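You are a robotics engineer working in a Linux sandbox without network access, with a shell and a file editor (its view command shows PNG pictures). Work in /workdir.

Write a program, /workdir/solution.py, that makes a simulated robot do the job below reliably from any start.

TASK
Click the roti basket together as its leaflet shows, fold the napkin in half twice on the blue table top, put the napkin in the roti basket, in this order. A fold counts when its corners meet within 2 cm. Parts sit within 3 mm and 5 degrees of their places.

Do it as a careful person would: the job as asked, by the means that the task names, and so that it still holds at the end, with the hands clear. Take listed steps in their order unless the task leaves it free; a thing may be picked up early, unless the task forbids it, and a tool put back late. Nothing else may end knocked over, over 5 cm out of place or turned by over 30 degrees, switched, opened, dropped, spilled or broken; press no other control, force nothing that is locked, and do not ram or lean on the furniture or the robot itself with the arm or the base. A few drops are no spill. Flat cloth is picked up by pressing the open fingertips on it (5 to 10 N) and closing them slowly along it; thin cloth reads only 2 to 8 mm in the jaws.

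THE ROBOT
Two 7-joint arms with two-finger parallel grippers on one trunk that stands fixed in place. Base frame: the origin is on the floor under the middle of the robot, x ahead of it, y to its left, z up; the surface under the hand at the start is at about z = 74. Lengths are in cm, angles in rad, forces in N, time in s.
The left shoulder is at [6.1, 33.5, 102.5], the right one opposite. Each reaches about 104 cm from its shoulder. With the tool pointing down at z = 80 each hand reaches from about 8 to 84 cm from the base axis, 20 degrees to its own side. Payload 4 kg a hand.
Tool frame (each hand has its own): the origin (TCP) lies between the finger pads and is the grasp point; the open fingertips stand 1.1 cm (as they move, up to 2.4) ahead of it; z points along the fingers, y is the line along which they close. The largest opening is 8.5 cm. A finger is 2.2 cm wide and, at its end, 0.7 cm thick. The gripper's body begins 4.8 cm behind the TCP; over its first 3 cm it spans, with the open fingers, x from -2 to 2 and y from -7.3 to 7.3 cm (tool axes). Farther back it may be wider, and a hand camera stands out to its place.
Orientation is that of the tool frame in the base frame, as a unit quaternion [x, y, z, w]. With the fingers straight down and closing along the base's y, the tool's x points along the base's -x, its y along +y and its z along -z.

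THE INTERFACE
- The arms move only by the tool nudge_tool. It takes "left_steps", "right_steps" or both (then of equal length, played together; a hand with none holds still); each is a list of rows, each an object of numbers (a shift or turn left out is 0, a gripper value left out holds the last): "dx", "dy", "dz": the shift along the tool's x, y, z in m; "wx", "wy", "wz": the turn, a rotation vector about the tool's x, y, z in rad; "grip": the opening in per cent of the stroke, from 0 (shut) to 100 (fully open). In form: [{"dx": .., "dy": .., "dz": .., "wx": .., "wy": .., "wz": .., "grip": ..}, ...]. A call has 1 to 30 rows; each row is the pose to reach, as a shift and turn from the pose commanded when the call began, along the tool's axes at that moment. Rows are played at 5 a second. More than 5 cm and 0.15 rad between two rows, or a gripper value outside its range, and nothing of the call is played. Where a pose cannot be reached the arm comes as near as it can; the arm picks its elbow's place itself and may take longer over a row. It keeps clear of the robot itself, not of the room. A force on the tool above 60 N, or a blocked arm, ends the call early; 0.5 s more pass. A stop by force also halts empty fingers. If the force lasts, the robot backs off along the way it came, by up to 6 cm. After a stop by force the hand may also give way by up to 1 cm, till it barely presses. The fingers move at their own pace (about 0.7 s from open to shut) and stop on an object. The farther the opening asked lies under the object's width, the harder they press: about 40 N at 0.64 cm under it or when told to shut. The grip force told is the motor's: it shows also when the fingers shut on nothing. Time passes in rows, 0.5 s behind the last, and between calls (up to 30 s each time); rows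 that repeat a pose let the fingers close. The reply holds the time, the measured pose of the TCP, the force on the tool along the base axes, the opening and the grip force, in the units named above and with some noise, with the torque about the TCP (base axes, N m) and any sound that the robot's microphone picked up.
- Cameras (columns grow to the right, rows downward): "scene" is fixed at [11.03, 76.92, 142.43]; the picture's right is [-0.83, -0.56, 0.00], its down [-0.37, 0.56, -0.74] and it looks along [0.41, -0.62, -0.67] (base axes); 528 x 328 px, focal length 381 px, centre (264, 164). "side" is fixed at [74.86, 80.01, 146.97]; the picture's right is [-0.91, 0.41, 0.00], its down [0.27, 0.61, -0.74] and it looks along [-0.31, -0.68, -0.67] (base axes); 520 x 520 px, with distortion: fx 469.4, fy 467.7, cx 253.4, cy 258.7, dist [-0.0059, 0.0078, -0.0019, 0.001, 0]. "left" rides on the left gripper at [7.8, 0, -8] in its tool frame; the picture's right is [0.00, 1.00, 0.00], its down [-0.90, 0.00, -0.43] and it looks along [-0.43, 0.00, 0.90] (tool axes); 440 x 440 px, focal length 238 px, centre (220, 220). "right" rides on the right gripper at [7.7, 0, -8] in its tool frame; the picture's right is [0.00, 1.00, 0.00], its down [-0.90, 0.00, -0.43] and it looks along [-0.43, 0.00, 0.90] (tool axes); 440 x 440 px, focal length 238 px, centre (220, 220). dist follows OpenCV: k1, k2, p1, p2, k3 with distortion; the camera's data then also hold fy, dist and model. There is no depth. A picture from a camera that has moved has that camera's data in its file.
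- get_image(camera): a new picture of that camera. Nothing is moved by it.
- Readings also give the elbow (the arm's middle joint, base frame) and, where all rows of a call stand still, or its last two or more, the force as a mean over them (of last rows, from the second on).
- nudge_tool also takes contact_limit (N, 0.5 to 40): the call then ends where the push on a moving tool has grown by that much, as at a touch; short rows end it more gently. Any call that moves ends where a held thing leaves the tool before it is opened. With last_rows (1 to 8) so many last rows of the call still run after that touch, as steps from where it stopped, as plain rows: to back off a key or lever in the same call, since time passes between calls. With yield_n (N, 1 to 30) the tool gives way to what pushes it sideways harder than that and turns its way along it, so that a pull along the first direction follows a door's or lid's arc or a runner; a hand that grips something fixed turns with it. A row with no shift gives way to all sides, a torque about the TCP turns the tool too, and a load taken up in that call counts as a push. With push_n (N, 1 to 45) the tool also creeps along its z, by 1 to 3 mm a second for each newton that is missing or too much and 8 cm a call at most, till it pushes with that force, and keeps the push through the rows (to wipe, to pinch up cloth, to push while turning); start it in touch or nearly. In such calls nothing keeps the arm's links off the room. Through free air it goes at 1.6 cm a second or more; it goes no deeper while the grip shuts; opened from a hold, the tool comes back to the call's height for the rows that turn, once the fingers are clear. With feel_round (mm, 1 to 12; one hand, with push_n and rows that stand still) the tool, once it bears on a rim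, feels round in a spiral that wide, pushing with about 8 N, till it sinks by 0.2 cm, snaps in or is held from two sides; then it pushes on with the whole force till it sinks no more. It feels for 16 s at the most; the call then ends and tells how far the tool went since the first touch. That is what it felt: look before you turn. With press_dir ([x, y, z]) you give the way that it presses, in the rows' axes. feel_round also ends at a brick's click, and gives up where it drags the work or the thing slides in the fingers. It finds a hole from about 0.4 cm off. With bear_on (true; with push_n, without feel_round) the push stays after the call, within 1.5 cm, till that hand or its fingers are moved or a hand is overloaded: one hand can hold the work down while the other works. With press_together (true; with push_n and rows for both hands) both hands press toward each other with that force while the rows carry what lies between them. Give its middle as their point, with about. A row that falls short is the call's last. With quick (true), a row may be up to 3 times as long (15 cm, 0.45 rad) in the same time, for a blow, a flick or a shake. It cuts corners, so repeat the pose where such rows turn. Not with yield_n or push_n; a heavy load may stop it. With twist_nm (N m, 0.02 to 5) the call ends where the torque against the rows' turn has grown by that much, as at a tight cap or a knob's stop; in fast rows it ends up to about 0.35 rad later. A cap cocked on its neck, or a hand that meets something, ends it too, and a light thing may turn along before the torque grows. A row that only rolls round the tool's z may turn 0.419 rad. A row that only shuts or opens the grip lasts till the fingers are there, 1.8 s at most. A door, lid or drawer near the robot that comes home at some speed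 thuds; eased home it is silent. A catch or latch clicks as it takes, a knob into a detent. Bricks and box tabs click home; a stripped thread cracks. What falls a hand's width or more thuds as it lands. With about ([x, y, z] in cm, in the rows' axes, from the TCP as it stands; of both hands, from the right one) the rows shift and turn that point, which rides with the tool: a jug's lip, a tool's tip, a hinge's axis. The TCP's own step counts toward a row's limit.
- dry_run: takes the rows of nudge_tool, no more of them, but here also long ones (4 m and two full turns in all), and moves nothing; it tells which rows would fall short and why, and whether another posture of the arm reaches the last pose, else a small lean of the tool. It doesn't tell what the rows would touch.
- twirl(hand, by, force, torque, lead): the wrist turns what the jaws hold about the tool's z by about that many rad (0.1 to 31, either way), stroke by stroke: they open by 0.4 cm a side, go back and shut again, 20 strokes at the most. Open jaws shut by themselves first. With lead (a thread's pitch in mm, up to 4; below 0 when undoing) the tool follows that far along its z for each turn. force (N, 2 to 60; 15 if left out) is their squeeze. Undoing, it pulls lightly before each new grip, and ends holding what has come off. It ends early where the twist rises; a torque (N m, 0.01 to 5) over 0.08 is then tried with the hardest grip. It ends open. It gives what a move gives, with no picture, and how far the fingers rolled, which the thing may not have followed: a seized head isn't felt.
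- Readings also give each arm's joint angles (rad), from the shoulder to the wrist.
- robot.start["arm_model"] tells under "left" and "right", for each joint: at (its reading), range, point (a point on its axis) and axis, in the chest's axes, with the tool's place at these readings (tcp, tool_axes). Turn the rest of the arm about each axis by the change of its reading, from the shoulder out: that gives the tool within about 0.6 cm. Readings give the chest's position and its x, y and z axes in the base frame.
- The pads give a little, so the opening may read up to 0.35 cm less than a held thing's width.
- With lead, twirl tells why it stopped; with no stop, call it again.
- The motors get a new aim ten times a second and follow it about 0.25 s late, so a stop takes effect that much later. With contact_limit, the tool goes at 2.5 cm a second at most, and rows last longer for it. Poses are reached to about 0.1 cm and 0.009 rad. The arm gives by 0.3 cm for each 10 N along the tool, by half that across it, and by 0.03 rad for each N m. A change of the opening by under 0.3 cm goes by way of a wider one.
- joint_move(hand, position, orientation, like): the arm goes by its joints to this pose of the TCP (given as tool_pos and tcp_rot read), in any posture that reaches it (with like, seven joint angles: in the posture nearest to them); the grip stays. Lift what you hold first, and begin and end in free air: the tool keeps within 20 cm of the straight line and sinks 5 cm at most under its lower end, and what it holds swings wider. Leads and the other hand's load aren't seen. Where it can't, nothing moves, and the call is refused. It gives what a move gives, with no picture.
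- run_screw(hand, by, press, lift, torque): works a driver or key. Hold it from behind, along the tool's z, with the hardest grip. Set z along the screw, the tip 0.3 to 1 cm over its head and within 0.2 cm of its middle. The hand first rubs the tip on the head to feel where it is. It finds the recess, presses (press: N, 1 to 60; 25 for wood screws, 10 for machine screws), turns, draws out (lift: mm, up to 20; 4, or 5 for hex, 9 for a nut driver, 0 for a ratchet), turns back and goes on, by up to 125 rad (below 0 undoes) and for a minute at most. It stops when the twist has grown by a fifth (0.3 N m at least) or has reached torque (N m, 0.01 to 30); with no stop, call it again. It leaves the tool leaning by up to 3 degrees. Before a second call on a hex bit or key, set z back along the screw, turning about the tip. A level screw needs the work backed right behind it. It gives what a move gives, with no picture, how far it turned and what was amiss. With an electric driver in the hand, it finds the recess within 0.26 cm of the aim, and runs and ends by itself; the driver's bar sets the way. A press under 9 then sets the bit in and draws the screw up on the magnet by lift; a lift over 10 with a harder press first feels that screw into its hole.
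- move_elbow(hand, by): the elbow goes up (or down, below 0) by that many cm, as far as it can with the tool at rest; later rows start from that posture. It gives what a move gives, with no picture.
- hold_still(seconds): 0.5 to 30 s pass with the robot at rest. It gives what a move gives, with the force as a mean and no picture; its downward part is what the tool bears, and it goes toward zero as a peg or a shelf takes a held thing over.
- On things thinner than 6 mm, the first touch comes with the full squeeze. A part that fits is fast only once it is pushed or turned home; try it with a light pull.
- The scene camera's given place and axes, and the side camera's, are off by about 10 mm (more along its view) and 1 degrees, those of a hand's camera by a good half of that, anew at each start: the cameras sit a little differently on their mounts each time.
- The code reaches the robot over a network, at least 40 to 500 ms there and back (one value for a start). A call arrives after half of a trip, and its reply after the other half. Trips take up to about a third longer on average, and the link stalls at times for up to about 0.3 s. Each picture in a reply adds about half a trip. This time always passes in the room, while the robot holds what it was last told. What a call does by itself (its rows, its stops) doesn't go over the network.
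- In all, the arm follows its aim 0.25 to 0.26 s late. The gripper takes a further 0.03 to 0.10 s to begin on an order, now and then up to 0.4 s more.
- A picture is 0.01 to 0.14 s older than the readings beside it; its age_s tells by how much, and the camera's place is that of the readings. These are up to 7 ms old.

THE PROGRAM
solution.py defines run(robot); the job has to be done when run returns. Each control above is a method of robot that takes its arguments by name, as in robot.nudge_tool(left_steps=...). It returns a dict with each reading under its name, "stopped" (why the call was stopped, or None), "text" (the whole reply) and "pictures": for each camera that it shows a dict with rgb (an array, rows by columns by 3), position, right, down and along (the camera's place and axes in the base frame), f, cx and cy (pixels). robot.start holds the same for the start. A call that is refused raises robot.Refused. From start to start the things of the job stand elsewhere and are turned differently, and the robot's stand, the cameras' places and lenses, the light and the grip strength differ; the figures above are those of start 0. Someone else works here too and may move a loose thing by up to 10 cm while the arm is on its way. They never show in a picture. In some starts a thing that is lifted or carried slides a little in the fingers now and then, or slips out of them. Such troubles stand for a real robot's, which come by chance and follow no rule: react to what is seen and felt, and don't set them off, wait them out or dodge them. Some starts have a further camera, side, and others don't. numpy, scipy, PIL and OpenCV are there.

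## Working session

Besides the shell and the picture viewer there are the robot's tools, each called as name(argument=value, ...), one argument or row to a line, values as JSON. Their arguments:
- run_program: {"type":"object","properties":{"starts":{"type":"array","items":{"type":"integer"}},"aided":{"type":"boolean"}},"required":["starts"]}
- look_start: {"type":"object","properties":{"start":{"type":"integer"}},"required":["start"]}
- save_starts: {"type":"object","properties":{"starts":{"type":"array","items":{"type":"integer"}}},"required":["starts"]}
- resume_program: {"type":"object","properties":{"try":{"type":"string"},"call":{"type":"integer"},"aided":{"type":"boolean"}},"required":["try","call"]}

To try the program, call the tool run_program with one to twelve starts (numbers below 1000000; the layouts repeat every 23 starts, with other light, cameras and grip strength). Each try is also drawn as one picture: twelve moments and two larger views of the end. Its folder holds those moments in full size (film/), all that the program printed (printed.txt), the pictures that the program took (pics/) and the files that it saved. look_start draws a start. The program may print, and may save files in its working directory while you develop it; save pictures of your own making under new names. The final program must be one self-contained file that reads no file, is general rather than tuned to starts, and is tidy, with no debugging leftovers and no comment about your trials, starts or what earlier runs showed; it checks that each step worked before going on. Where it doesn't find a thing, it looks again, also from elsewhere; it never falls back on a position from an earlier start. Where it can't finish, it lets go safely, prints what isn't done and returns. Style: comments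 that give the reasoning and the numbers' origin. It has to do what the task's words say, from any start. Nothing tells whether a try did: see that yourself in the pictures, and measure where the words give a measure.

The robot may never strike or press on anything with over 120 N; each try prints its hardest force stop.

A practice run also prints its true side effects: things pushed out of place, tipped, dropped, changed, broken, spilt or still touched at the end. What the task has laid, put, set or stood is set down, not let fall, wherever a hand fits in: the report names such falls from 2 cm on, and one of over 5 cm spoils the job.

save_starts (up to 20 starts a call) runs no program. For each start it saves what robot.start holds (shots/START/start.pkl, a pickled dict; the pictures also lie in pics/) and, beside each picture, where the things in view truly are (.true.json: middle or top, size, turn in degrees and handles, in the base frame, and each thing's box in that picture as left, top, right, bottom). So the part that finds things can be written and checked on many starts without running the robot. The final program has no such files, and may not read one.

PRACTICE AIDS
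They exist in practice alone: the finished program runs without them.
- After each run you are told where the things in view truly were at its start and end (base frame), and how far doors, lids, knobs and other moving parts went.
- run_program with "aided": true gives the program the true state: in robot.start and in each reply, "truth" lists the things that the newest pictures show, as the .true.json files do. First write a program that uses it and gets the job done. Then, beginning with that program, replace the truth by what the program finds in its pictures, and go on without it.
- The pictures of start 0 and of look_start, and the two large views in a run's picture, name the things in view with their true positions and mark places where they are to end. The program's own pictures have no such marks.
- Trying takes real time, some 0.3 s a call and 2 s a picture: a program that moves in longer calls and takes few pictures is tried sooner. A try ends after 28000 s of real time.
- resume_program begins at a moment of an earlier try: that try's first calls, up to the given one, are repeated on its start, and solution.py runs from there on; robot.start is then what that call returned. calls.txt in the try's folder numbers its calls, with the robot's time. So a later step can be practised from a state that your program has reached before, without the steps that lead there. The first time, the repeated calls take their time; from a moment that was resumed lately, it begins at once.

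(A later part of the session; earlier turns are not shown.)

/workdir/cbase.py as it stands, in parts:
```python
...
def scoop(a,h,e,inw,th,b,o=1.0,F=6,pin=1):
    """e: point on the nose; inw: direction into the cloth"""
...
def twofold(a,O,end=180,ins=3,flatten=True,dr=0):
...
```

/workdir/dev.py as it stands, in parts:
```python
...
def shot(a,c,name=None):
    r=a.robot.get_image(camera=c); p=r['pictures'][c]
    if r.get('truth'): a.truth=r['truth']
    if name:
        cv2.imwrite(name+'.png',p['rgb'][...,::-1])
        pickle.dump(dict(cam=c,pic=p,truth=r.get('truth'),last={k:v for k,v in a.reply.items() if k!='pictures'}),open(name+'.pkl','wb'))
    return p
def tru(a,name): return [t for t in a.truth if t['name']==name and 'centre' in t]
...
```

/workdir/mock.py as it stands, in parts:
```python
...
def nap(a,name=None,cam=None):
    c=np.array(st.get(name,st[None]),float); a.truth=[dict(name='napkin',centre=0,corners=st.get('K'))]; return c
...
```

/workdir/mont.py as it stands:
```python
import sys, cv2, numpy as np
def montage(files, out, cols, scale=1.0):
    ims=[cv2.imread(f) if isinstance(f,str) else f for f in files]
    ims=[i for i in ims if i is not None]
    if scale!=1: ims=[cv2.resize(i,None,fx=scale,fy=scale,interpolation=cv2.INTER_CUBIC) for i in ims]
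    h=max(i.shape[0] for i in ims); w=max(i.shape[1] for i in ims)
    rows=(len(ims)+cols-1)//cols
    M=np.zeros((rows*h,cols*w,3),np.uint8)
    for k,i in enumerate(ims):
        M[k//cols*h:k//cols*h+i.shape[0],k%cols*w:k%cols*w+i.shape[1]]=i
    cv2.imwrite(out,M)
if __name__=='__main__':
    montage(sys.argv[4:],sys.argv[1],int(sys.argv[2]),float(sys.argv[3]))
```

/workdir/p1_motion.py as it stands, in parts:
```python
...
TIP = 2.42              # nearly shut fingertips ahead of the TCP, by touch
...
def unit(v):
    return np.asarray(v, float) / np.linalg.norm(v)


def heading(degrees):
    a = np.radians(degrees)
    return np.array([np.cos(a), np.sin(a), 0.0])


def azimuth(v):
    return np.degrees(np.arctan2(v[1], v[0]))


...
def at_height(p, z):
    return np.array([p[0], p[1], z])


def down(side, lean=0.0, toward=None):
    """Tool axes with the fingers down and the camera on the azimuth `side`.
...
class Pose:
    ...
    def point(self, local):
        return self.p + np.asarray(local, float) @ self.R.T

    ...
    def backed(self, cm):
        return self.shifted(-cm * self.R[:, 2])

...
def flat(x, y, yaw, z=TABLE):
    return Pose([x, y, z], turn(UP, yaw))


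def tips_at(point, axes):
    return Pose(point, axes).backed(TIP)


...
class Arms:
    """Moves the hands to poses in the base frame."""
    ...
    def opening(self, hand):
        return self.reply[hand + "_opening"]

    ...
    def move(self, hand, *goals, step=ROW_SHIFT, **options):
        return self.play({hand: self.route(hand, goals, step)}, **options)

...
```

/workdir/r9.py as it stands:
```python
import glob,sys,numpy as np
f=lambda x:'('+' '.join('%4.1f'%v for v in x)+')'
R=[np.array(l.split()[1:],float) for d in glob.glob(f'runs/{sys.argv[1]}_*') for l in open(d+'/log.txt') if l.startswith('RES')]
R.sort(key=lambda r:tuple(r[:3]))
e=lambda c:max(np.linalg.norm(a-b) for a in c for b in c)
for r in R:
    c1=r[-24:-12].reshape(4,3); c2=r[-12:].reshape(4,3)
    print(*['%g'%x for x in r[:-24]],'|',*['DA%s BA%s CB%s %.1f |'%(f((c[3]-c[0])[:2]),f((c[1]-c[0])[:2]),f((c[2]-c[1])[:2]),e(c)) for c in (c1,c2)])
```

View /workdir/v/a.png

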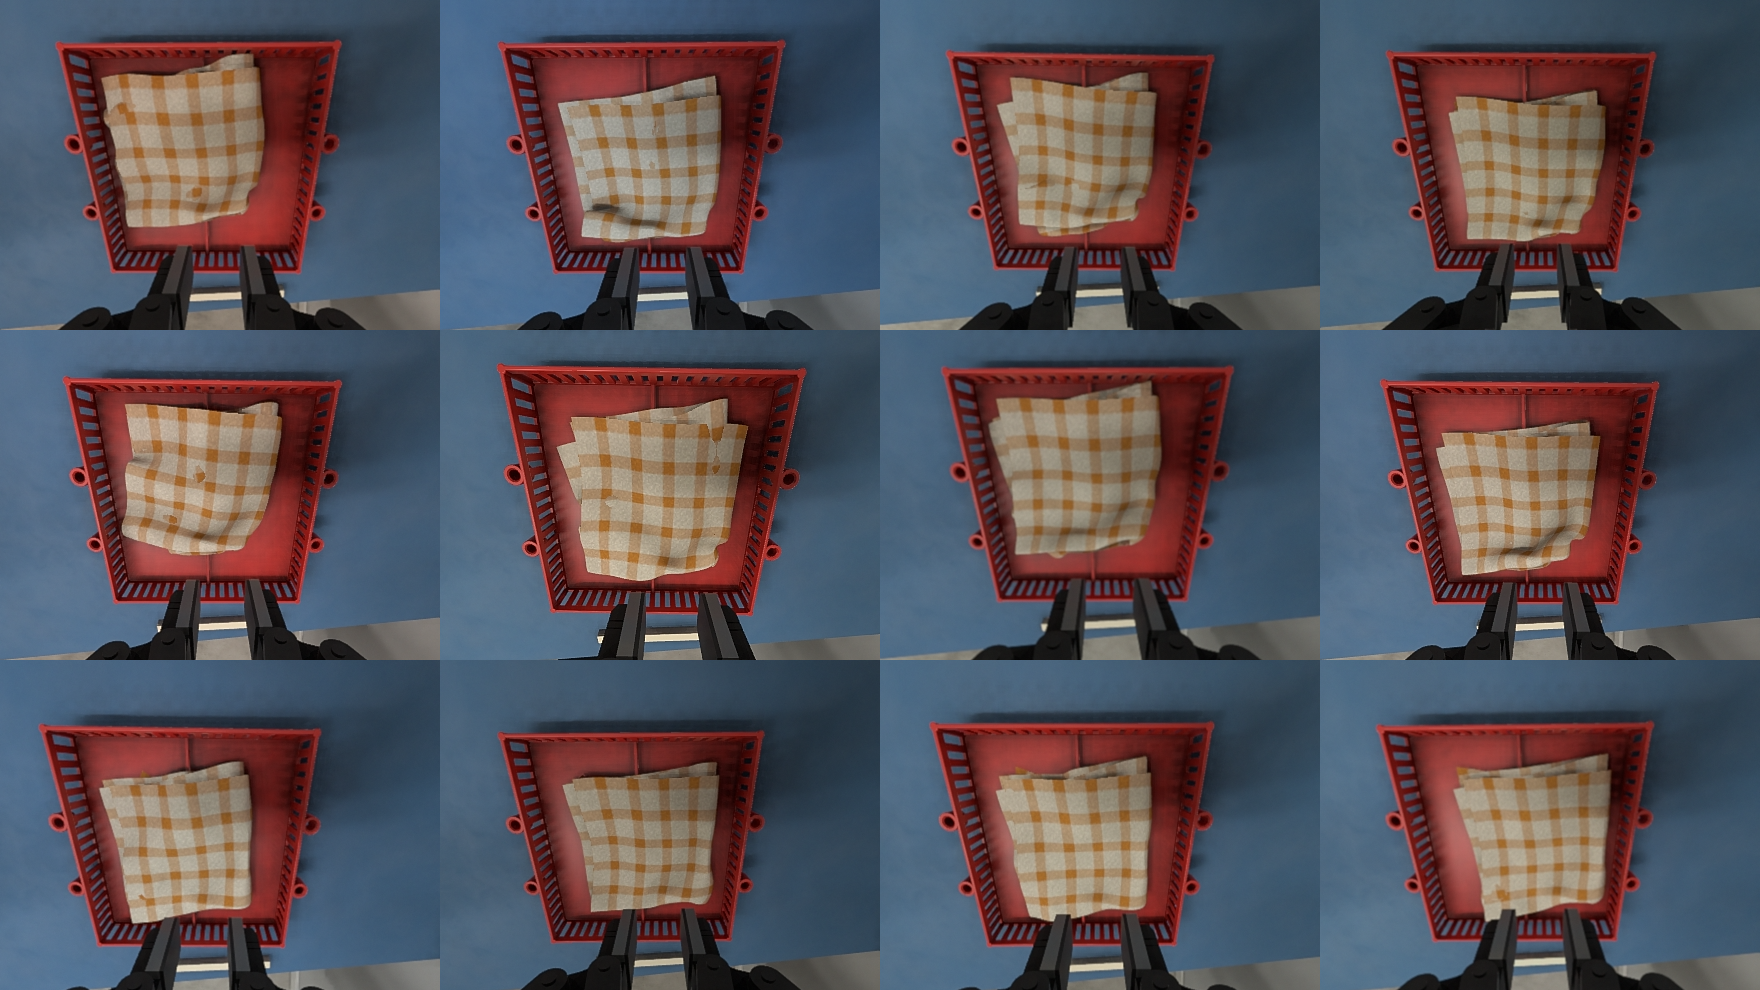

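```bash
cd /workdir; cat > c17.py <<'EOF'
def main(robot,k):
    a=Arms(robot); h='right'; O=np.array([39,8,74.]); phi=(0,15,30)[k%3]; back=(0,-30)[k//3%2]; H=(6.5,9)[k//6]
    u,d,c4=twofold(a,O,end=179)
    K=np.array(tru(a,'napkin')[0]['corners']); nose=np.sort((K-O)@u)[:2].mean(); print('K',K.tolist(),nose)
    O=O+nose*u+d*((c4[0]-O)@d+12.6)
    e,inw,th,b=(O+1.0*d+0.3*u,unit(u-d),10,4.2)
    P=scoop(a,h,e,inw,th,b); op=a.opening(h)
    c5=nap(a,'pin3'); print('RES',1,0,op,k,*c4.ravel(),*c5.ravel())
    t0=P.point([0,0,TIP]); w0=azimuth(inw)
    G=lambda p,z,way,th=0:tips_at(at_height(p,74+z),down(way-90,th,way))
    Bk=flat(50.5,-26.1,-97); w1=83+phi; q=lambda s:Bk.p+heading(w1)*s; s1=-7.5-phi/30
    mid=(t0+q(17))/2
    a.move(h,G(t0-inw,2.5,w0,th),G(mid,H-2,(w0+2*w1)/3,th/2),G(q(17),H-0.5,w1),G(q(12),H,w1),step=1.2); c6=nap(a,'lift3'); print('RES',2,phi,H,k,*c5.ravel(),*c6.ravel())
    end=G(q(s1),2.6,w1,back)
    a.move(h,G(q(3),H,w1,back/2),G(q(s1+3.5),5,w1,back),end,step=1.1); c8=nap(a,'laid3')
    a.move(h,end,end,grip=2.5); a.move(h,end.backed(3),G(q(-2),15,83),step=1); c9=nap(a,'f3'); shot(a,h,'f3r')
    print('RES',3,phi,back,H,*c4.ravel(),*c9.ravel())
EOF
cat p1_motion.py dev.py cbase.py c17.py > solution.py; for k in 5; do python mock.py 5 $k "{None:[[36.2,22.2,74],[37.6,-8,74],[68,-7.3,74],[66.6,23,74]],'pr':[[51,23,74]]*4,'pin3':[[51,23,74]]*4,'K':[[36,8,74],[52,8,74],[52,23,74],[36,23,74]]}" | grep -v RES; done
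```

```text
K [[36, 8, 74], [52, 8, 74], [52, 23, 74], [36, 23, 74]] -0.23115752945465567
```

run_program(
  starts=[5,28,51,74,97,120,143,166,189,212,235,258],
  aided=true,
)

```text
start 5: the program ran to its end; ended at 112 s after 43 calls; force stops 0; side effects: none; picture: runs/033_start5/film.png
truly, at the start (base frame, cm): roti basket middle [50.5, -26.1, 76.2], turned -97.0 degrees; steam grid middle [44.1, 32.6, 74.8], turned -93.0 degrees; steam grid middle [46.0, 51.4, 74.8], turned 115.0 degrees; basket handle middle [63.0, 43.8, 77.2], turned -90.0 degrees; rim trim middle [33.7, -25.5, 74.6], turned -94.0 degrees; basket handle middle [63.0, 36.8, 77.2], turned -90.0 degrees; rim trim middle [73.1, -18.4, 74.6], turned 63.0 degrees; napkin middle [52.6, 7.2, 74.0], its own corners [[36.2, 22.2, 74.1], [37.6, -8.0, 74.1], [68.0, -7.3, 74.2], [66.6, 23.0, 74.1]], 100% lying open; blue table top top [65.0, 3.3, 74.0], turned -90.0 degrees; roti basket top [50.5, -26.1, 75.2], turned -97.0 degrees; roti basket leaflet middle [83.1, 13.9, 87.3], turned -92.0 degrees
truly, at the end (base frame, cm): roti basket middle [50.4, -26.2, 76.2], turned -97.0 degrees; steam grid middle [44.1, 32.6, 74.8], turned -93.0 degrees; steam grid middle [46.0, 51.4, 74.8], turned 115.0 degrees; basket handle middle [63.0, 43.8, 77.2], turned -90.0 degrees; rim trim middle [33.7, -25.5, 74.6], turned -94.0 degrees; basket handle middle [63.0, 36.8, 77.2], turned -90.0 degrees; rim trim middle [73.1, -18.4, 74.6], turned 63.0 degrees; napkin middle [50.1, -28.3, 75.3], its own corners [[51.9, -17.6, 74.5], [48.2, -19.3, 74.7], [47.5, -18.9, 74.5], [49.5, -18.7, 74.5]], 25% lying open; blue table top top [65.0, 3.3, 74.0], turned -90.0 degrees; roti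 basket top [50.4, -26.2, 75.2], turned -97.0 degrees

start 28: the program ran to its end; ended at 111 s after 43 calls; force stops 0; side effects: none; picture: runs/033_start28/film.png
truly, at the start (base frame, cm): roti basket middle [50.5, -26.1, 76.2], turned -97.0 degrees; steam grid middle [44.1, 32.6, 74.8], turned -93.0 degrees; steam grid middle [46.0, 51.4, 74.8], turned 115.0 degrees; basket handle middle [63.0, 43.8, 77.2], turned -90.0 degrees; rim trim middle [33.7, -25.5, 74.6], turned -94.0 degrees; basket handle middle [63.0, 36.8, 77.2], turned -90.0 degrees; rim trim middle [73.1, -18.4, 74.6], turned 63.0 degrees; napkin middle [52.6, 7.2, 74.0], its own corners [[36.2, 22.2, 74.1], [37.6, -8.0, 74.1], [68.0, -7.3, 74.2], [66.6, 23.0, 74.1]], 100% lying open; blue table top top [65.0, 3.3, 74.0], turned -90.0 degrees; roti basket top [50.5, -26.1, 75.2], turned -97.0 degrees
truly, at the end (base frame, cm): roti basket middle [50.5, -26.5, 76.2], turned -97.0 degrees; steam grid middle [44.1, 32.6, 74.8], turned -93.0 degrees; steam grid middle [46.0, 51.4, 74.8], turned 115.0 degrees; basket handle middle [63.0, 43.8, 77.2], turned -90.0 degrees; rim trim middle [33.7, -25.5, 74.6], turned -94.0 degrees; basket handle middle [63.0, 36.8, 77.2], turned -90.0 degrees; rim trim middle [73.1, -18.4, 74.6], turned 63.0 degrees; napkin middle [50.7, -29.5, 75.2], its own corners [[48.2, -19.3, 74.5], [47.8, -20.7, 74.7], [46.3, -20.7, 74.5], [48.1, -20.1, 74.6]], 26% lying open; blue table top top [65.0, 3.3, 74.0], turned -90.0 degrees; roti basket top [50.5, -26.5, 75.2], turned -97.0 degrees

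start 51: the program ran to its end; ended at 110 s after 43 calls; force stops 0; side effects: none; picture: runs/033_start51/film.png
truly, at the start (base frame, cm): roti basket middle [50.4, -26.1, 76.2], turned -97.0 degrees; steam grid middle [44.1, 32.6, 74.8], turned -93.0 degrees; steam grid middle [46.0, 51.3, 74.8], turned 115.0 degrees; basket handle middle [63.0, 43.7, 77.2], turned -90.0 degrees; rim trim middle [33.7, -25.5, 74.6], turned -94.0 degrees; basket handle middle [63.0, 36.8, 77.2], turned -90.0 degrees; rim trim middle [73.1, -18.4, 74.6], turned 63.0 degrees; napkin middle [52.6, 7.2, 74.0], its own corners [[36.3, 22.2, 74.1], [37.6, -8.1, 74.1], [68.0, -7.3, 74.2], [66.6, 22.9, 74.1]], 100% lying open; blue table top top [65.0, 3.3, 74.0], turned -90.0 degrees; roti basket top [50.4, -26.1, 75.2], turned -97.0 degrees; roti basket leaflet middle [83.1, 13.9, 87.3], turned -92.0 degrees
truly, at the end (base frame, cm): roti basket middle [50.4, -26.1, 76.2], turned -97.0 degrees; steam grid middle [44.1, 32.6, 74.8], turned -93.0 degrees; steam grid middle [46.0, 51.3, 74.8], turned 115.0 degrees; basket handle middle [63.0, 43.7, 77.2], turned -90.0 degrees; rim trim middle [33.7, -25.5, 74.6], turned -94.0 degrees; basket handle middle [63.0, 36.8, 77.2], turned -90.0 degrees; rim trim middle [73.1, -18.4, 74.6], turned 63.0 degrees; napkin middle [52.2, -29.3, 75.2], its own corners [[46.8, -20.1, 74.5], [47.2, -21.2, 74.8], [46.3, -21.3, 74.6], [46.6, -21.2, 74.6]], 26% lying open; blue table top top [65.0, 3.3, 74.0], turned -90.0 degrees; roti basket top [50.4, -26.1, 75.2], turned -97.0 degrees

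start 74: the program ran to its end; ended at 112 s after 43 calls; force stops 0; side effects: none; picture: runs/033_start74/film.png
truly, at the start (base frame, cm): roti basket middle [50.5, -26.1, 76.2], turned -97.0 degrees; steam grid middle [44.1, 32.6, 74.8], turned -93.0 degrees; steam grid middle [46.0, 51.4, 74.8], turned 115.0 degrees; basket handle middle [63.0, 43.8, 77.2], turned -90.0 degrees; rim trim middle [33.7, -25.5, 74.6], turned -94.0 degrees; basket handle middle [63.0, 36.8, 77.2], turned -90.0 degrees; rim trim middle [73.1, -18.4, 74.6], turned 63.0 degrees; napkin middle [52.6, 7.2, 74.0], its own corners [[36.2, 22.2, 74.1], [37.6, -8.0, 74.1], [68.0, -7.3, 74.2], [66.6, 23.0, 74.1]], 100% lying open; blue table top top [65.0, 3.3, 74.0], turned -90.0 degrees; roti basket top [50.5, -26.1, 75.2], turned -97.0 degrees; roti basket leaflet middle [83.1, 13.9, 87.3], turned -92.0 degrees
truly, at the end (base frame, cm): roti basket middle [50.5, -26.1, 76.2], turned -97.0 degrees; steam grid middle [44.1, 32.6, 74.8], turned -93.0 degrees; steam grid middle [46.0, 51.4, 74.8], turned 115.0 degrees; basket handle middle [63.0, 43.8, 77.2], turned -90.0 degrees; rim trim middle [33.7, -25.5, 74.6], turned -94.0 degrees; basket handle middle [63.0, 36.8, 77.2], turned -90.0 degrees; rim trim middle [73.1, -18.4, 74.6], turned 63.0 degrees; napkin middle [49.6, -29.4, 75.3], its own corners [[49.4, -19.3, 74.5], [48.6, -20.0, 74.7], [47.0, -20.1, 74.5], [48.8, -20.1, 74.6]], 25% lying open; blue table top top [65.0, 3.3, 74.0], turned -90.0 degrees; roti basket top [50.5, -26.1, 75.2], turned -97.0 degrees

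start 97: the program ran to its end; ended at 117 s after 43 calls; force stops 0; side effects: none; picture: runs/033_start97/film.png
truly, at the start (base frame, cm): roti basket middle [50.5, -26.1, 76.2], turned -97.0 degrees; steam grid middle [44.1, 32.6, 74.8], turned -93.0 degrees; steam grid middle [46.0, 51.4, 74.8], turned 115.0 degrees; basket handle middle [63.0, 43.8, 77.2], turned -90.0 degrees; rim trim middle [33.7, -25.5, 74.6], turned -94.0 degrees; basket handle middle [63.0, 36.8, 77.2], turned -90.0 degrees; rim trim middle [73.1, -18.4, 74.6], turned 63.0 degrees; napkin middle [52.6, 7.2, 74.0], its own corners [[36.2, 22.2, 74.1], [37.6, -8.0, 74.1], [68.0, -7.3, 74.2], [66.6, 23.0, 74.1]], 100% lying open; blue table top top [65.0, 3.3, 74.0], turned -90.0 degrees; roti basket top [50.5, -26.1, 75.2], turned -97.0 degrees; roti basket leaflet middle [83.1, 13.9, 87.3], turned -92.0 degrees
truly, at the end (base frame, cm): roti basket middle [50.5, -26.1, 76.2], turned -97.0 degrees; steam grid middle [44.1, 32.6, 74.8], turned -93.0 degrees; steam grid middle [46.0, 51.4, 74.8], turned 115.0 degrees; basket handle middle [63.0, 43.8, 77.2], turned -90.0 degrees; rim trim middle [33.7, -25.5, 74.6], turned -94.0 degrees; basket handle middle [63.0, 36.8, 77.2], turned -90.0 degrees; rim trim middle [73.1, -18.4, 74.6], turned 63.0 degrees; napkin middle [50.9, -29.2, 75.2], its own corners [[49.0, -18.5, 74.5], [48.8, -20.2, 74.8], [47.6, -20.3, 74.6], [49.0, -19.1, 74.6]], 26% lying open; blue table top top [65.0, 3.3, 74.0], turned -90.0 degrees; roti basket top [50.5, -26.1, 75.2], turned -97.0 degrees

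start 120: the program ran to its end; ended at 118 s after 43 calls; force stops 0; side effects: none; picture: runs/033_start120/film.png
truly, at the start (base frame, cm): roti basket middle [50.5, -26.1, 76.2], turned -97.0 degrees; steam grid middle [44.1, 32.6, 74.8], turned -93.0 degrees; steam grid middle [46.0, 51.4, 74.8], turned 115.0 degrees; basket handle middle [63.0, 43.8, 77.2], turned -90.0 degrees; rim trim middle [33.7, -25.5, 74.6], turned -94.0 degrees; basket handle middle [63.0, 36.8, 77.2], turned -90.0 degrees; rim trim middle [73.1, -18.4, 74.6], turned 63.0 degrees; napkin middle [52.6, 7.2, 74.0], its own corners [[36.2, 22.2, 74.1], [37.6, -8.0, 74.1], [68.0, -7.3, 74.2], [66.6, 23.0, 74.1]], 100% lying open; blue table top top [65.0, 3.3, 74.0], turned -90.0 degrees; roti basket top [50.5, -26.1, 75.2], turned -97.0 degrees; roti basket leaflet middle [83.1, 13.9, 87.3], turned -92.0 degrees
truly, at the end (base frame, cm): roti basket middle [50.5, -26.1, 76.2], turned -97.0 degrees; steam grid middle [44.1, 32.6, 74.8], turned -93.0 degrees; steam grid middle [46.0, 51.4, 74.8], turned 115.0 degrees; basket handle middle [63.0, 43.8, 77.2], turned -90.0 degrees; rim trim middle [33.7, -25.5, 74.6], turned -94.0 degrees; basket handle middle [63.0, 36.8, 77.2], turned -90.0 degrees; rim trim middle [73.1, -18.4, 74.6], turned 63.0 degrees; napkin middle [51.9, -29.8, 75.2], its own corners [[46.7, -21.4, 74.5], [47.0, -21.2, 74.6], [46.1, -21.8, 74.5], [46.5, -22.1, 74.5]], 24% lying open; blue table top top [65.0, 3.3, 74.0], turned -90.0 degrees; roti basket top [50.5, -26.1, 75.2], turned -97.0 degrees

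start 143: the program ran to its end; ended at 126 s after 43 calls; force stops 0; side effects: none; picture: runs/033_start143/film.png
truly, at the start (base frame, cm): roti basket middle [50.5, -26.1, 76.2], turned -97.0 degrees; steam grid middle [44.1, 32.6, 74.8], turned -93.0 degrees; steam grid middle [46.0, 51.4, 74.8], turned 115.0 degrees; basket handle middle [63.0, 43.8, 77.2], turned -90.0 degrees; rim trim middle [33.7, -25.5, 74.6], turned -94.0 degrees; basket handle middle [63.0, 36.8, 77.2], turned -90.0 degrees; rim trim middle [73.1, -18.4, 74.6], turned 63.0 degrees; napkin middle [52.6, 7.2, 74.0], its own corners [[36.2, 22.2, 74.1], [37.6, -8.0, 74.1], [68.0, -7.3, 74.2], [66.6, 23.0, 74.1]], 100% lying open; blue table top top [65.0, 3.3, 74.0], turned -90.0 degrees; roti basket top [50.5, -26.1, 75.2], turned -97.0 degrees; roti basket leaflet middle [83.1, 13.9, 87.3], turned -92.0 degrees
truly, at the end (base frame, cm): roti basket middle [50.4, -26.3, 76.2], turned -97.0 degrees; steam grid middle [44.1, 32.6, 74.8], turned -93.0 degrees; steam grid middle [46.0, 51.4, 74.8], turned 115.0 degrees; basket handle middle [63.0, 43.8, 77.2], turned -90.0 degrees; rim trim middle [33.7, -25.5, 74.6], turned -94.0 degrees; basket handle middle [63.0, 36.8, 77.2], turned -90.0 degrees; rim trim middle [73.1, -18.4, 74.6], turned 63.0 degrees; napkin middle [49.9, -28.7, 75.3], its own corners [[49.4, -18.1, 74.6], [49.4, -19.4, 74.9], [48.2, -18.8, 74.6], [49.2, -18.8, 74.6]], 26% lying open; blue table top top [65.0, 3.3, 74.0], turned -90.0 degrees; roti basket top [50.4, -26.3, 75.2], turned -97.0 degrees

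start 166: the program ran to its end; ended at 123 s after 43 calls; force stops 0; side effects: none; picture: runs/033_start166/film.png
truly, at the start (base frame, cm): roti basket middle [50.4, -26.1, 76.2], turned -97.0 degrees; steam grid middle [44.1, 32.6, 74.8], turned -93.0 degrees; steam grid middle [46.0, 51.3, 74.8], turned 115.0 degrees; basket handle middle [63.0, 43.7, 77.2], turned -90.0 degrees; rim trim middle [33.7, -25.5, 74.6], turned -94.0 degrees; basket handle middle [63.0, 36.8, 77.2], turned -90.0 degrees; rim trim middle [73.1, -18.4, 74.6], turned 63.0 degrees; napkin middle [52.6, 7.2, 74.0], its own corners [[36.3, 22.2, 74.1], [37.6, -8.1, 74.1], [68.0, -7.3, 74.2], [66.6, 22.9, 74.1]], 100% lying open; blue table top top [65.0, 3.3, 74.0], turned -90.0 degrees; roti basket top [50.4, -26.1, 75.2], turned -97.0 degrees; roti basket leaflet middle [83.1, 13.9, 87.3], turned -92.0 degrees
truly, at the end (base frame, cm): roti basket middle [50.5, -26.6, 76.2], turned -97.0 degrees; steam grid middle [44.1, 32.6, 74.8], turned -93.0 degrees; steam grid middle [46.0, 51.3, 74.8], turned 115.0 degrees; basket handle middle [63.0, 43.7, 77.2], turned -90.0 degrees; rim trim middle [33.7, -25.5, 74.6], turned -94.0 degrees; basket handle middle [63.0, 36.8, 77.2], turned -90.0 degrees; rim trim middle [73.1, -18.4, 74.6], turned 63.0 degrees; napkin middle [50.8, -29.7, 75.3], its own corners [[48.3, -19.7, 74.5], [48.3, -20.6, 74.8], [47.5, -20.2, 74.6], [47.9, -20.4, 74.6]], 26% lying open; blue table top top [65.0, 3.3, 74.0], turned -90.0 degrees; roti basket top [50.5, -26.6, 75.2], turned -97.0 degrees

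start 189: the program ran to its end; ended at 134 s after 44 calls; force stops 0; side effects: none; picture: runs/033_start189/film.png
truly, at the start (base frame, cm): roti basket middle [50.4, -26.1, 76.2], turned -97.0 degrees; steam grid middle [44.1, 32.6, 74.8], turned -93.0 degrees; steam grid middle [46.0, 51.3, 74.8], turned 115.0 degrees; basket handle middle [63.0, 43.7, 77.2], turned -90.0 degrees; rim trim middle [33.7, -25.5, 74.6], turned -94.0 degrees; basket handle middle [63.0, 36.8, 77.2], turned -90.0 degrees; rim trim middle [73.1, -18.4, 74.6], turned 63.0 degrees; napkin middle [52.6, 7.2, 74.0], its own corners [[36.3, 22.2, 74.1], [37.6, -8.1, 74.1], [68.0, -7.3, 74.2], [66.6, 22.9, 74.1]], 100% lying open; blue table top top [65.0, 3.3, 74.0], turned -90.0 degrees; roti basket top [50.4, -26.1, 75.2], turned -97.0 degrees
truly, at the end (base frame, cm): roti basket middle [50.4, -26.1, 76.2], turned -97.0 degrees; steam grid middle [44.1, 32.6, 74.8], turned -93.0 degrees; steam grid middle [46.0, 51.3, 74.8], turned 115.0 degrees; basket handle middle [63.0, 43.7, 77.2], turned -90.0 degrees; rim trim middle [33.7, -25.5, 74.6], turned -94.0 degrees; basket handle middle [63.0, 36.8, 77.2], turned -90.0 degrees; rim trim middle [73.1, -18.4, 74.6], turned 63.0 degrees; napkin middle [51.6, -29.5, 75.2], its own corners [[45.5, -21.0, 74.5], [46.1, -21.7, 74.8], [44.9, -22.1, 74.6], [45.7, -21.9, 74.6]], 25% lying open; blue table top top [65.0, 3.3, 74.0], turned -90.0 degrees; roti basket top [50.4, -26.1, 75.2], turned -97.0 degrees

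start 212: the program ran to its end; ended at 125 s after 43 calls; force stops 0; side effects: none; picture: runs/033_start212/film.png
truly, at the start (base frame, cm): roti basket middle [50.5, -26.1, 76.2], turned -97.0 degrees; steam grid middle [44.1, 32.6, 74.8], turned -93.0 degrees; steam grid middle [46.0, 51.4, 74.8], turned 115.0 degrees; basket handle middle [63.0, 43.8, 77.2], turned -90.0 degrees; rim trim middle [33.7, -25.5, 74.6], turned -94.0 degrees; basket handle middle [63.0, 36.8, 77.2], turned -90.0 degrees; rim trim middle [73.1, -18.4, 74.6], turned 63.0 degrees; napkin middle [52.6, 7.2, 74.0], its own corners [[36.2, 22.2, 74.1], [37.6, -8.0, 74.1], [68.0, -7.3, 74.2], [66.6, 23.0, 74.1]], 100% lying open; blue table top top [65.0, 3.3, 74.0], turned -90.0 degrees; roti basket top [50.5, -26.1, 75.2], turned -97.0 degrees; roti basket leaflet middle [83.1, 13.9, 87.3], turned -92.0 degrees
truly, at the end (base frame, cm): roti basket middle [50.5, -26.1, 76.2], turned -97.0 degrees; steam grid middle [44.1, 32.6, 74.8], turned -93.0 degrees; steam grid middle [46.0, 51.4, 74.8], turned 115.0 degrees; basket handle middle [63.0, 43.8, 77.2], turned -90.0 degrees; rim trim middle [33.7, -25.5, 74.6], turned -94.0 degrees; basket handle middle [63.0, 36.8, 77.2], turned -90.0 degrees; rim trim middle [73.1, -18.4, 74.6], turned 63.0 degrees; napkin middle [50.2, -29.6, 75.3], its own corners [[50.0, -19.7, 74.5], [49.9, -20.2, 74.6], [48.0, -20.0, 74.5], [49.7, -20.4, 74.6]], 25% lying open; blue table top top [65.0, 3.3, 74.0], turned -90.0 degrees; roti basket top [50.5, -26.1, 75.2], turned -97.0 degrees

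start 235: the program ran to its end; ended at 113 s after 43 calls; force stops 0; side effects: none; picture: runs/033_start235/film.png
truly, at the start (base frame, cm): roti basket middle [50.5, -26.1, 76.2], turned -97.0 degrees; steam grid middle [44.1, 32.6, 74.8], turned -93.0 degrees; steam grid middle [46.0, 51.4, 74.8], turned 115.0 degrees; basket handle middle [63.0, 43.8, 77.2], turned -90.0 degrees; rim trim middle [33.7, -25.5, 74.6], turned -94.0 degrees; basket handle middle [63.0, 36.8, 77.2], turned -90.0 degrees; rim trim middle [73.1, -18.4, 74.6], turned 63.0 degrees; napkin middle [52.6, 7.2, 74.0], its own corners [[36.2, 22.2, 74.1], [37.6, -8.0, 74.1], [68.0, -7.3, 74.2], [66.6, 23.0, 74.1]], 100% lying open; blue table top top [65.0, 3.3, 74.0], turned -90.0 degrees; roti basket top [50.5, -26.1, 75.2], turned -97.0 degrees
truly, at the end (base frame, cm): roti basket middle [50.5, -26.1, 76.2], turned -97.0 degrees; steam grid middle [44.1, 32.6, 74.8], turned -93.0 degrees; steam grid middle [46.0, 51.4, 74.8], turned 115.0 degrees; basket handle middle [63.0, 43.8, 77.2], turned -90.0 degrees; rim trim middle [33.7, -25.5, 74.6], turned -94.0 degrees; basket handle middle [63.0, 36.8, 77.2], turned -90.0 degrees; rim trim middle [73.1, -18.4, 74.6], turned 63.0 degrees; napkin middle [50.9, -29.3, 75.2], its own corners [[49.6, -18.9, 74.5], [48.3, -20.5, 74.8], [47.4, -20.0, 74.5], [49.3, -19.5, 74.6]], 26% lying open; blue table top top [65.0, 3.3, 74.0], turned -90.0 degrees; roti basket top [50.5, -26.1, 75.2], turned -97.0 degrees

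start 258: the program ran to its end; ended at 109 s after 43 calls; force stops 0; side effects: none; picture: runs/033_start258/film.png
truly, at the start (base frame, cm): roti basket middle [50.5, -26.1, 76.2], turned -97.0 degrees; steam grid middle [44.1, 32.6, 74.8], turned -93.0 degrees; steam grid middle [46.0, 51.4, 74.8], turned 115.0 degrees; basket handle middle [63.0, 43.8, 77.2], turned -90.0 degrees; rim trim middle [33.7, -25.5, 74.6], turned -94.0 degrees; basket handle middle [63.0, 36.8, 77.2], turned -90.0 degrees; rim trim middle [73.1, -18.4, 74.6], turned 63.0 degrees; napkin middle [52.6, 7.2, 74.0], its own corners [[36.2, 22.2, 74.1], [37.6, -8.0, 74.1], [68.0, -7.3, 74.2], [66.6, 23.0, 74.1]], 100% lying open; blue table top top [65.0, 3.3, 74.0], turned -90.0 degrees; roti basket top [50.5, -26.1, 75.2], turned -97.0 degrees; roti basket leaflet middle [83.1, 13.9, 87.3], turned -92.0 degrees
truly, at the end (base frame, cm): roti basket middle [50.5, -26.1, 76.2], turned -97.0 degrees; steam grid middle [44.1, 32.6, 74.8], turned -93.0 degrees; steam grid middle [46.0, 51.4, 74.8], turned 115.0 degrees; basket handle middle [63.0, 43.8, 77.2], turned -90.0 degrees; rim trim middle [33.7, -25.5, 74.6], turned -94.0 degrees; basket handle middle [63.0, 36.8, 77.2], turned -90.0 degrees; rim trim middle [73.1, -18.4, 74.6], turned 63.0 degrees; napkin middle [52.1, -30.1, 75.3], its own corners [[47.4, -21.4, 74.5], [47.1, -22.1, 74.9], [46.1, -22.4, 74.5], [47.3, -22.0, 74.6]], 24% lying open; blue table top top [65.0, 3.3, 74.0], turned -90.0 degrees; roti basket top [50.5, -26.1, 75.2], turned -97.0 degrees
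```

```bash
cd /workdir && python r9.py 033 | grep -v '^[01]' | cut -c1-140; grep -l Traceback runs/033*/log.txt; python - <<'EOF'
import glob,cv2
from mont import montage
fs=sorted(glob.glob('runs/033*/f3r.png'),key=lambda f:int(f.split('start')[1].split('/')[0]))
montage([cv2.imread(f)[:330] for f in fs],'v/a.png',4,0.8)
EOF
```

```text
2 0 6.5 3 | DA(-0.6 -0.5) BA(-0.6  0.1) CB(-0.6  0.6) 1.4 | DA(-0.1 -0.8) BA(-0.5 -0.8) CB(-1.1  0.0) 1.8 |
2 0 6.5 0 | DA(-0.6 -0.5) BA(-1.1 -0.6) CB(-0.2  1.2) 1.4 | DA(-0.2 -0.9) BA(-0.6 -1.2) CB(-0.9  0.7) 1.6 |
2 0 9 6 | DA(-0.5 -0.5) BA(-0.2 -1.0) CB(-0.3  1.2) 1.3 | DA(-0.2 -0.7) BA( 0.3 -0.9) CB(-1.0  0.6) 1.2 |
2 0 9 9 | DA(-0.5 -0.5) BA(-0.4 -0.3) CB(-0.7  1.2) 1.5 | DA( 0.0 -0.9) BA( 0.1 -0.9) CB(-1.5  0.4) 1.6 |
2 15 6.5 4 | DA(-0.3 -0.5) BA(-0.3 -0.6) CB(-0.9  1.0) 1.4 | DA( 0.1 -0.5) BA( 0.0 -1.3) CB(-1.3 -0.1) 1.9 |
2 15 6.5 1 | DA(-0.5 -0.4) BA(-0.3 -0.6) CB(-0.7  1.3) 1.5 | DA( 0.0 -0.8) BA( 0.2 -0.9) CB(-1.3  0.2) 1.4 |
2 15 9 10 | DA(-0.5 -0.4) BA(-0.2 -0.7) CB(-0.4  1.0) 1.1 | DA( 0.0 -0.6) BA( 0.3 -1.0) CB(-0.9  0.5) 1.1 |
2 15 9 7 | DA(-0.6 -0.3) BA( 0.0 -0.9) CB( 0.0  1.1) 1.1 | DA( 0.0 -0.6) BA( 0.6 -0.6) CB(-0.6  0.5) 0.9 |
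2 30 6.5 5 | DA(-0.7 -0.4) BA( 0.0 -0.6) CB(-0.5  0.6) 0.8 | DA( 0.0 -0.9) BA( 0.4 -0.5) CB(-0.7 -0.1) 0.9 |
2 30 6.5 2 | DA(-0.7 -0.4) BA(-0.1 -0.9) CB(-0.4  1.1) 1.2 | DA( 0.0 -0.8) BA( 0.7 -0.7) CB(-1.1  0.1) 1.1 |
2 30 9 11 | DA(-0.5 -0.5) BA(-0.5 -0.4) CB(-0.5  1.1) 1.3 | DA( 0.1 -0.7) BA(-0.1 -1.0) CB(-1.0  0.2) 1.4 |
2 30 9 8 | DA(-0.6 -0.6) BA(-0.4 -0.3) CB(-0.7  0.7) 1.2 | DA( 0.3 -0.7) BA( 0.2 -0.7) CB(-1.0 -0.2) 1.2 |
3 0 -30 6.5 | DA(-0.6 -0.4) BA(-0.5  0.0) CB(-0.6  0.9) 1.4 | DA(-0.6 -0.8) BA(-0.8 -0.7) CB(-1.6 -0.1) 2.5 |
3 0 -30 9 | DA(-0.5 -0.4) BA(-0.3 -0.2) CB(-0.7  1.1) 1.4 | DA(-0.3 -0.7) BA(-0.1 -0.5) CB(-1.9  0.2) 2.0 |
3 0 0 6.5 | DA(-0.6 -0.3) BA(-0.6  0.0) CB(-0.7  1.0) 1.6 | DA(-2.4 -1.1) BA(-3.7 -1.7) CB(-0.7  0.4) 4.6 |
3 0 0 9 | DA(-0.5 -0.4) BA( 0.1 -0.8) CB(-0.5  1.0) 1.2 | DA(-0.2 -0.7) BA( 0.0 -1.3) CB(-1.2  0.6) 1.4 |
3 15 -30 6.5 | DA(-0.3 -0.5) BA( 0.0 -0.5) CB(-0.9  1.3) 1.6 | DA( 0.0 -0.6) BA(-0.2 -1.7) CB(-1.2 -0.1) 2.3 |
3 15 -30 9 | DA(-0.5 -0.4) BA(-0.1 -0.7) CB(-0.6  1.1) 1.3 | DA(-0.3 -0.6) BA(-1.3 -1.6) CB(-0.9  0.5) 2.5 |
3 15 0 9 | DA(-0.6 -0.4) BA( 0.4 -0.6) CB(-0.3  0.8) 1.0 | DA(-0.4 -0.7) BA( 0.0 -0.9) CB(-0.8  0.4) 0.9 |
3 15 0 6.5 | DA(-0.6 -0.4) BA(-0.3 -0.5) CB(-0.8  1.2) 1.5 | DA(-0.1 -0.8) BA(-0.4 -1.4) CB(-1.5  0.0) 2.4 |
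3 30 -30 9 | DA(-0.6 -0.4) BA(-0.5 -0.3) CB(-0.5  1.0) 1.2 | DA(-0.1 -0.6) BA(-0.3 -0.7) CB(-1.0 -0.3) 1.6 |
3 30 -30 6.5 | DA(-0.7 -0.3) BA( 0.1 -0.7) CB(-0.6  0.9) 1.1 | DA(-0.2 -0.7) BA( 0.3  0.2) CB(-0.9 -0.6) 1.1 |
3 30 0 9 | DA(-0.6 -0.5) BA(-0.4 -0.3) CB(-0.6  0.9) 1.2 | DA( 0.2 -0.9) BA( 0.6 -0.7) CB(-1.2 -0.4) 1.3 |
3 30 0 6.5 | DA(-0.6 -0.3) BA( 0.0 -0.8) CB(-0.5  1.0) 1.1 | DA(-0.2 -1.1) BA( 0.4 -1.1) CB(-0.9 -0.1) 1.3 |
```

View /workdir/v/a.png

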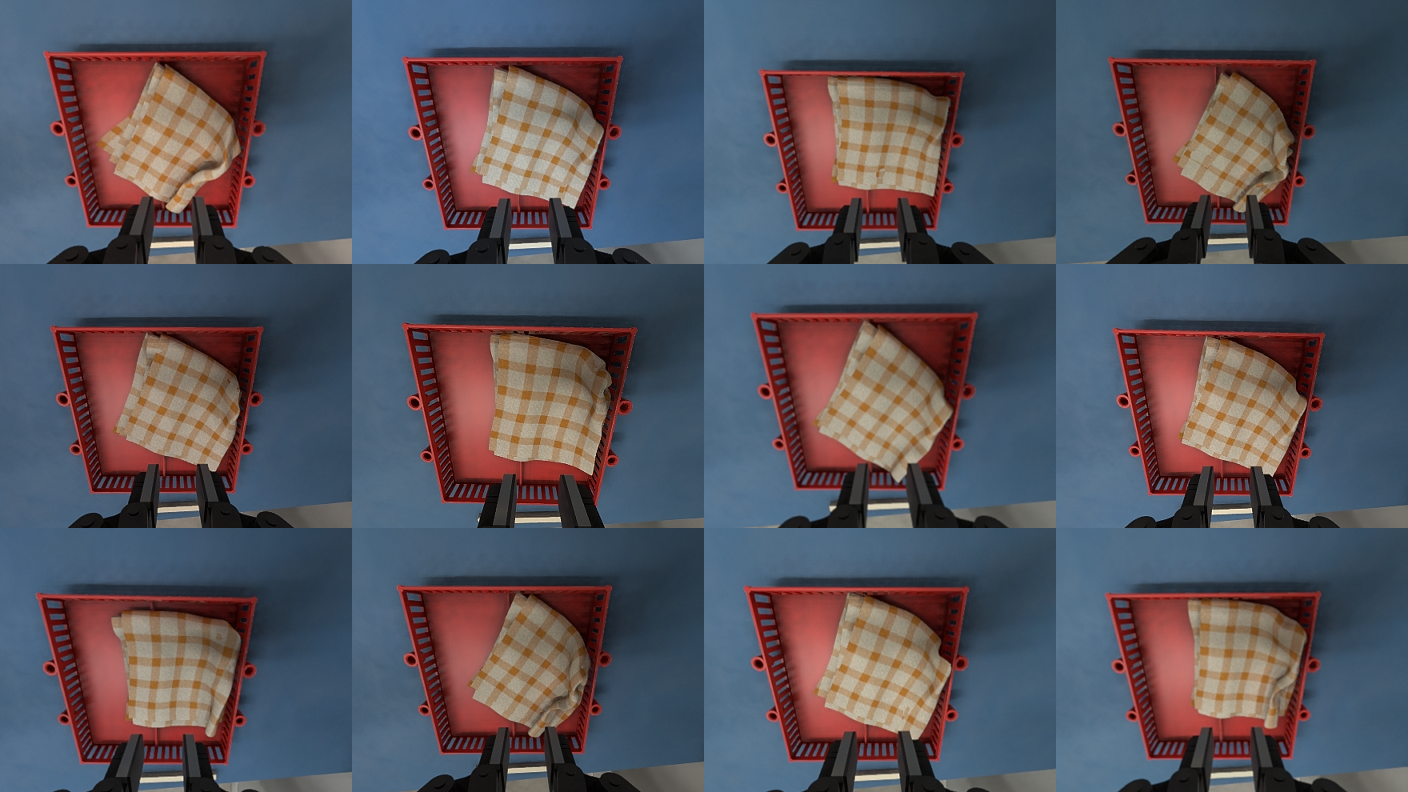

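```bash
cd /workdir
cat caltest.py; ls runs/004_start0 runs/005_start0 runs/006_start0 runs/007_start0 runs/010_start0 | tr '\n' ' '; python -c "
import json;d=json.load(open('shots/0/pics/000_side.true.json'));[print(t) for t in d['things'][:4]]" | cut -c1-400
```

```text
import pickle,glob,sys,numpy as np,cv2
from scipy.spatial.transform import Rotation as Rot
from scipy.optimize import least_squares
NOMR=Rot.from_euler('xyz',[-25.5,0,90],degrees=True).as_matrix(); NOMP=np.array([7.75,0,-8.0])
class V:
    def __init__(s,d,src):
        p=d['pic']; s.rgb=p['rgb']; s.f=p['f']; s.c=np.array([p['cx'],p['cy']])-0.5
        s.P,s.R=d['pose'][d['cam']]
        if src=='cam':
            s.p0=np.array(p['position']); s.C0=Rot.from_matrix(np.c_[p['right'],p['down'],p['along']]).as_matrix()
        else:
            s.p0=s.P+s.R@NOMP; s.C0=s.R@NOMR
        s.set(np.zeros(6))
    def set(s,x):
        s.p=s.p0+s.C0@x[:3]; s.C=s.C0@Rot.from_rotvec(x[3:6]).as_matrix()
    def proj(s,X):
        q=(X-s.p)@s.C; return q[...,:2]/q[...,2:]*s.f+s.c
    def back(s,uv,z):
        d=np.concatenate([(uv-s.c)/s.f,np.ones(uv.shape[:-1]+(1,))],-1)@s.C.T
        return s.p+d*((z-s.p[2])/d[...,2])[...,None]
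def ortho(v,o,n,res,z):
    g=np.arange(n)*res
    X=np.stack(np.broadcast_arrays(o[0]+g[:,None],o[1]+g[None,:],z),-1)
    uv=v.proj(X).astype(np.float32)
    return cv2.remap(v.rgb,uv[...,0],uv[...,1],cv2.INTER_LINEAR)
def matches(vs,o,z,rad,res=0.1,n=340,h=14):
    F=[];M=[]
    for v in vs:
        im=ortho(v,o,n,res,z).astype(np.float32)
        ok=(im.max(-1)>60).astype(np.uint8)
        g=np.log(im[...,2]+10); g=cv2.GaussianBlur(g,(0,0),1.0)-cv2.GaussianBlur(g,(0,0),6)
        F.append(g); M.append(cv2.erode(ok,np.ones((2*h+17,)*2,np.uint8),borderValue=0))
    out=[]
    for i in range(len(vs)):
        for j in range(i+1,len(vs)):
            if rad>5 and j>i+2: continue
            for a in range(h+rad+1,n-h-rad-1,20):
                for b in range(h+rad+1,n-h-rad-1,20):
                    if not(M[i][a,b] and M[j][a,b]): continue
                    t=F[i][a-h:a+h+1,b-h:b+h+1]
                    if t.std()<0.03: continue
                    r=cv2.matchTemplate(F[j][a-h-rad:a+h+rad+1,b-h-rad:b+h+rad+1],t,cv2.TM_CCOEFF_NORMED)
                    u,w=np.unravel_index(r.argmax(),r.shape)
                    if r[u,w]<0.8 or min(u,w)==0 or max(u,w)==2*rad: continue
                    du=0.5*(r[u-1,w]-r[u+1,w])/(r[u-1,w]-2*r[u,w]+r[u+1,w]); dw=0.5*(r[u,w-1]-r[u,w+1])/(r[u,w-1]-2*r[u,w]+r[u,w+1])
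                    A=np.array([o[0]+a*res,o[1]+b*res,z]); Bq=A+[(u-rad+du)*res,(w-rad+dw)*res,0]
                    out.append((i,j,*vs[i].proj(A),*vs[j].proj(Bq)))
    return np.array(out)
def solve(vs,m,x,fixz=None):
    I=m[:,0].astype(int);J=m[:,1].astype(int)
    def res(x):
        A=np.zeros((len(m),3));Bq=A.copy()
        z=x[6] if fixz is None else fixz
        for k,v in enumerate(vs):
            v.set(x); A[I==k]=v.back(m[I==k,2:4],z); Bq[J==k]=v.back(m[J==k,4:6],z)
        return (A-Bq)[:,:2].ravel()
    r=least_squares(res,x,loss='soft_l1',f_scale=0.03,x_scale=[1,1,1,.03,.03,.03,1]); e=res(r.x).reshape(-1,2)
    return r.x,e
if __name__=='__main__':
  for h in('left','right'):
    for src in('cam','tool'):
        vs=[V(pickle.load(open(f,'rb')),src) for f in sorted(glob.glob(f'{sys.argv[1]}/cal_{h}*.pkl'))]
        x=np.r_[np.zeros(6),74.15]; o=np.array([57.6-17,-2.8-17])
        for rad in(14,5,3):
            m=matches(vs,o,x[6],rad); x,e=solve(vs,m,x)
        print(h,src,len(m),np.round(x[:3],3),np.round(np.degrees(x[3:6]),2),round(x[6],3),'med err',np.median(np.linalg.norm(e,axis=1)).round(4))
        print('   in tool', np.round([v.R.T@(v.p-v.P) for v in vs],2).mean(0))
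runs/004_start0: bas0.pkl bas0.png bas1.pkl bas1.png bas2.pkl bas2.png calls.txt film film.png grid0.pkl grid0.png grid1.pkl grid1.png hand0.pkl hand0.png hand1.pkl hand1.png leaf0.pkl leaf0.png leaf1.pkl leaf1.png leaf2.pkl leaf2.png leaf3.pkl leaf3.png leaf4.pkl leaf4.png leaf5.pkl leaf5.png leaf6.pkl leaf6.png pics printed.txt solution.py trim0.pkl trim0.png  runs/005_start0: cal_left00.pkl cal_left00.png cal_left10.pkl cal_left10.png cal_left11.pkl cal_left11.png cal_left20.pkl cal_left20.png cal_left30.pkl cal_left30.png cal_left31.pkl cal_left31.png cal_left40.pkl cal_left40.png cal_left50.pkl cal_left50.png cal_left51.pkl cal_left51.png cal_right00.pkl cal_right00.png cal_right10.pkl cal_right10.png cal_right11.pkl cal_right11.png cal_right20.pkl cal_right20.png cal_right30.pkl cal_right30.png cal_right31.pkl cal_right31.png cal_right40.pkl cal_right40.png cal_right50.pkl cal_right50.png cal_right51.pkl cal_right51.png calls.txt film film.png pics printed.txt solution.py  runs/006_start0: calls.txt film film.png g_done.pkl g_done.png g_held.pkl g_held.png g_held2.pkl g_held2.png g_in.pkl g_in.png g_over.pkl g_over.png g_pre.pkl g_pre.png g_pulled.pkl g_pulled.png g_pushed.pkl g_pushed.png g_put.pkl g_put.png g_side.pkl g_side.png pics printed.txt solution.py  runs/007_start0: calls.txt film film.png g_pulled.pkl g_pulled.png pics printed.txt solution.py t_done.pkl t_done.png t_held.pkl t_held.png t_in.pkl t_in.png t_over.pkl t_over.png t_pre.pkl t_pre.png t_pushed.pkl t_pushed.png t_side.pkl t_side.png t_side2.pkl t_side2.png  runs/010_start0: b_held.pkl b_held.png calls.txt film film.png h_at.pkl h_at.png h_done.pkl h_done.png h_got.pkl h_got.png h_held.pkl h_held.png h_in.pkl h_in.png h_l.pkl h_l.png h_over.pkl h_over.png h_pre.pkl h_pre.png h_s.pkl h_s.png h_see.pkl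 h_see.png pics printed.txt solution.py {'name': 'roti basket', 'centre': [57.6, -37.9, 76.2], 'size': [23.4, 20.8, 4.5], 'yaw': -93.0, 'tilt': 0, 'foot_top_z': [74.0, 78.5], 'box': [94, 147, 183, 212]}
{'name': 'steam grid', 'centre': [49.2, 22.5, 74.8], 'size': [9.5, 19.5, 1.7], 'yaw': 91.0, 'tilt': 0, 'foot_top_z': [74.0, 75.7], 'box': [199, 289, 306, 354]}
{'name': 'steam grid', 'centre': [48.7, 42.1, 74.8], 'size': [9.5, 19.5, 1.7], 'yaw': 159.0, 'tilt': 0, 'foot_top_z': [74.0, 75.7], 'box': [269, 349, 338, 451]}
{'name': 'basket handle', 'centre': [68.0, 33.8, 77.2], 'size': [1.4, 7.8, 5.5], 'yaw': -90.0, 'tilt': 0, 'foot_top_z': [74.5, 80.0], 'box': [158, 376, 202, 404]}
```

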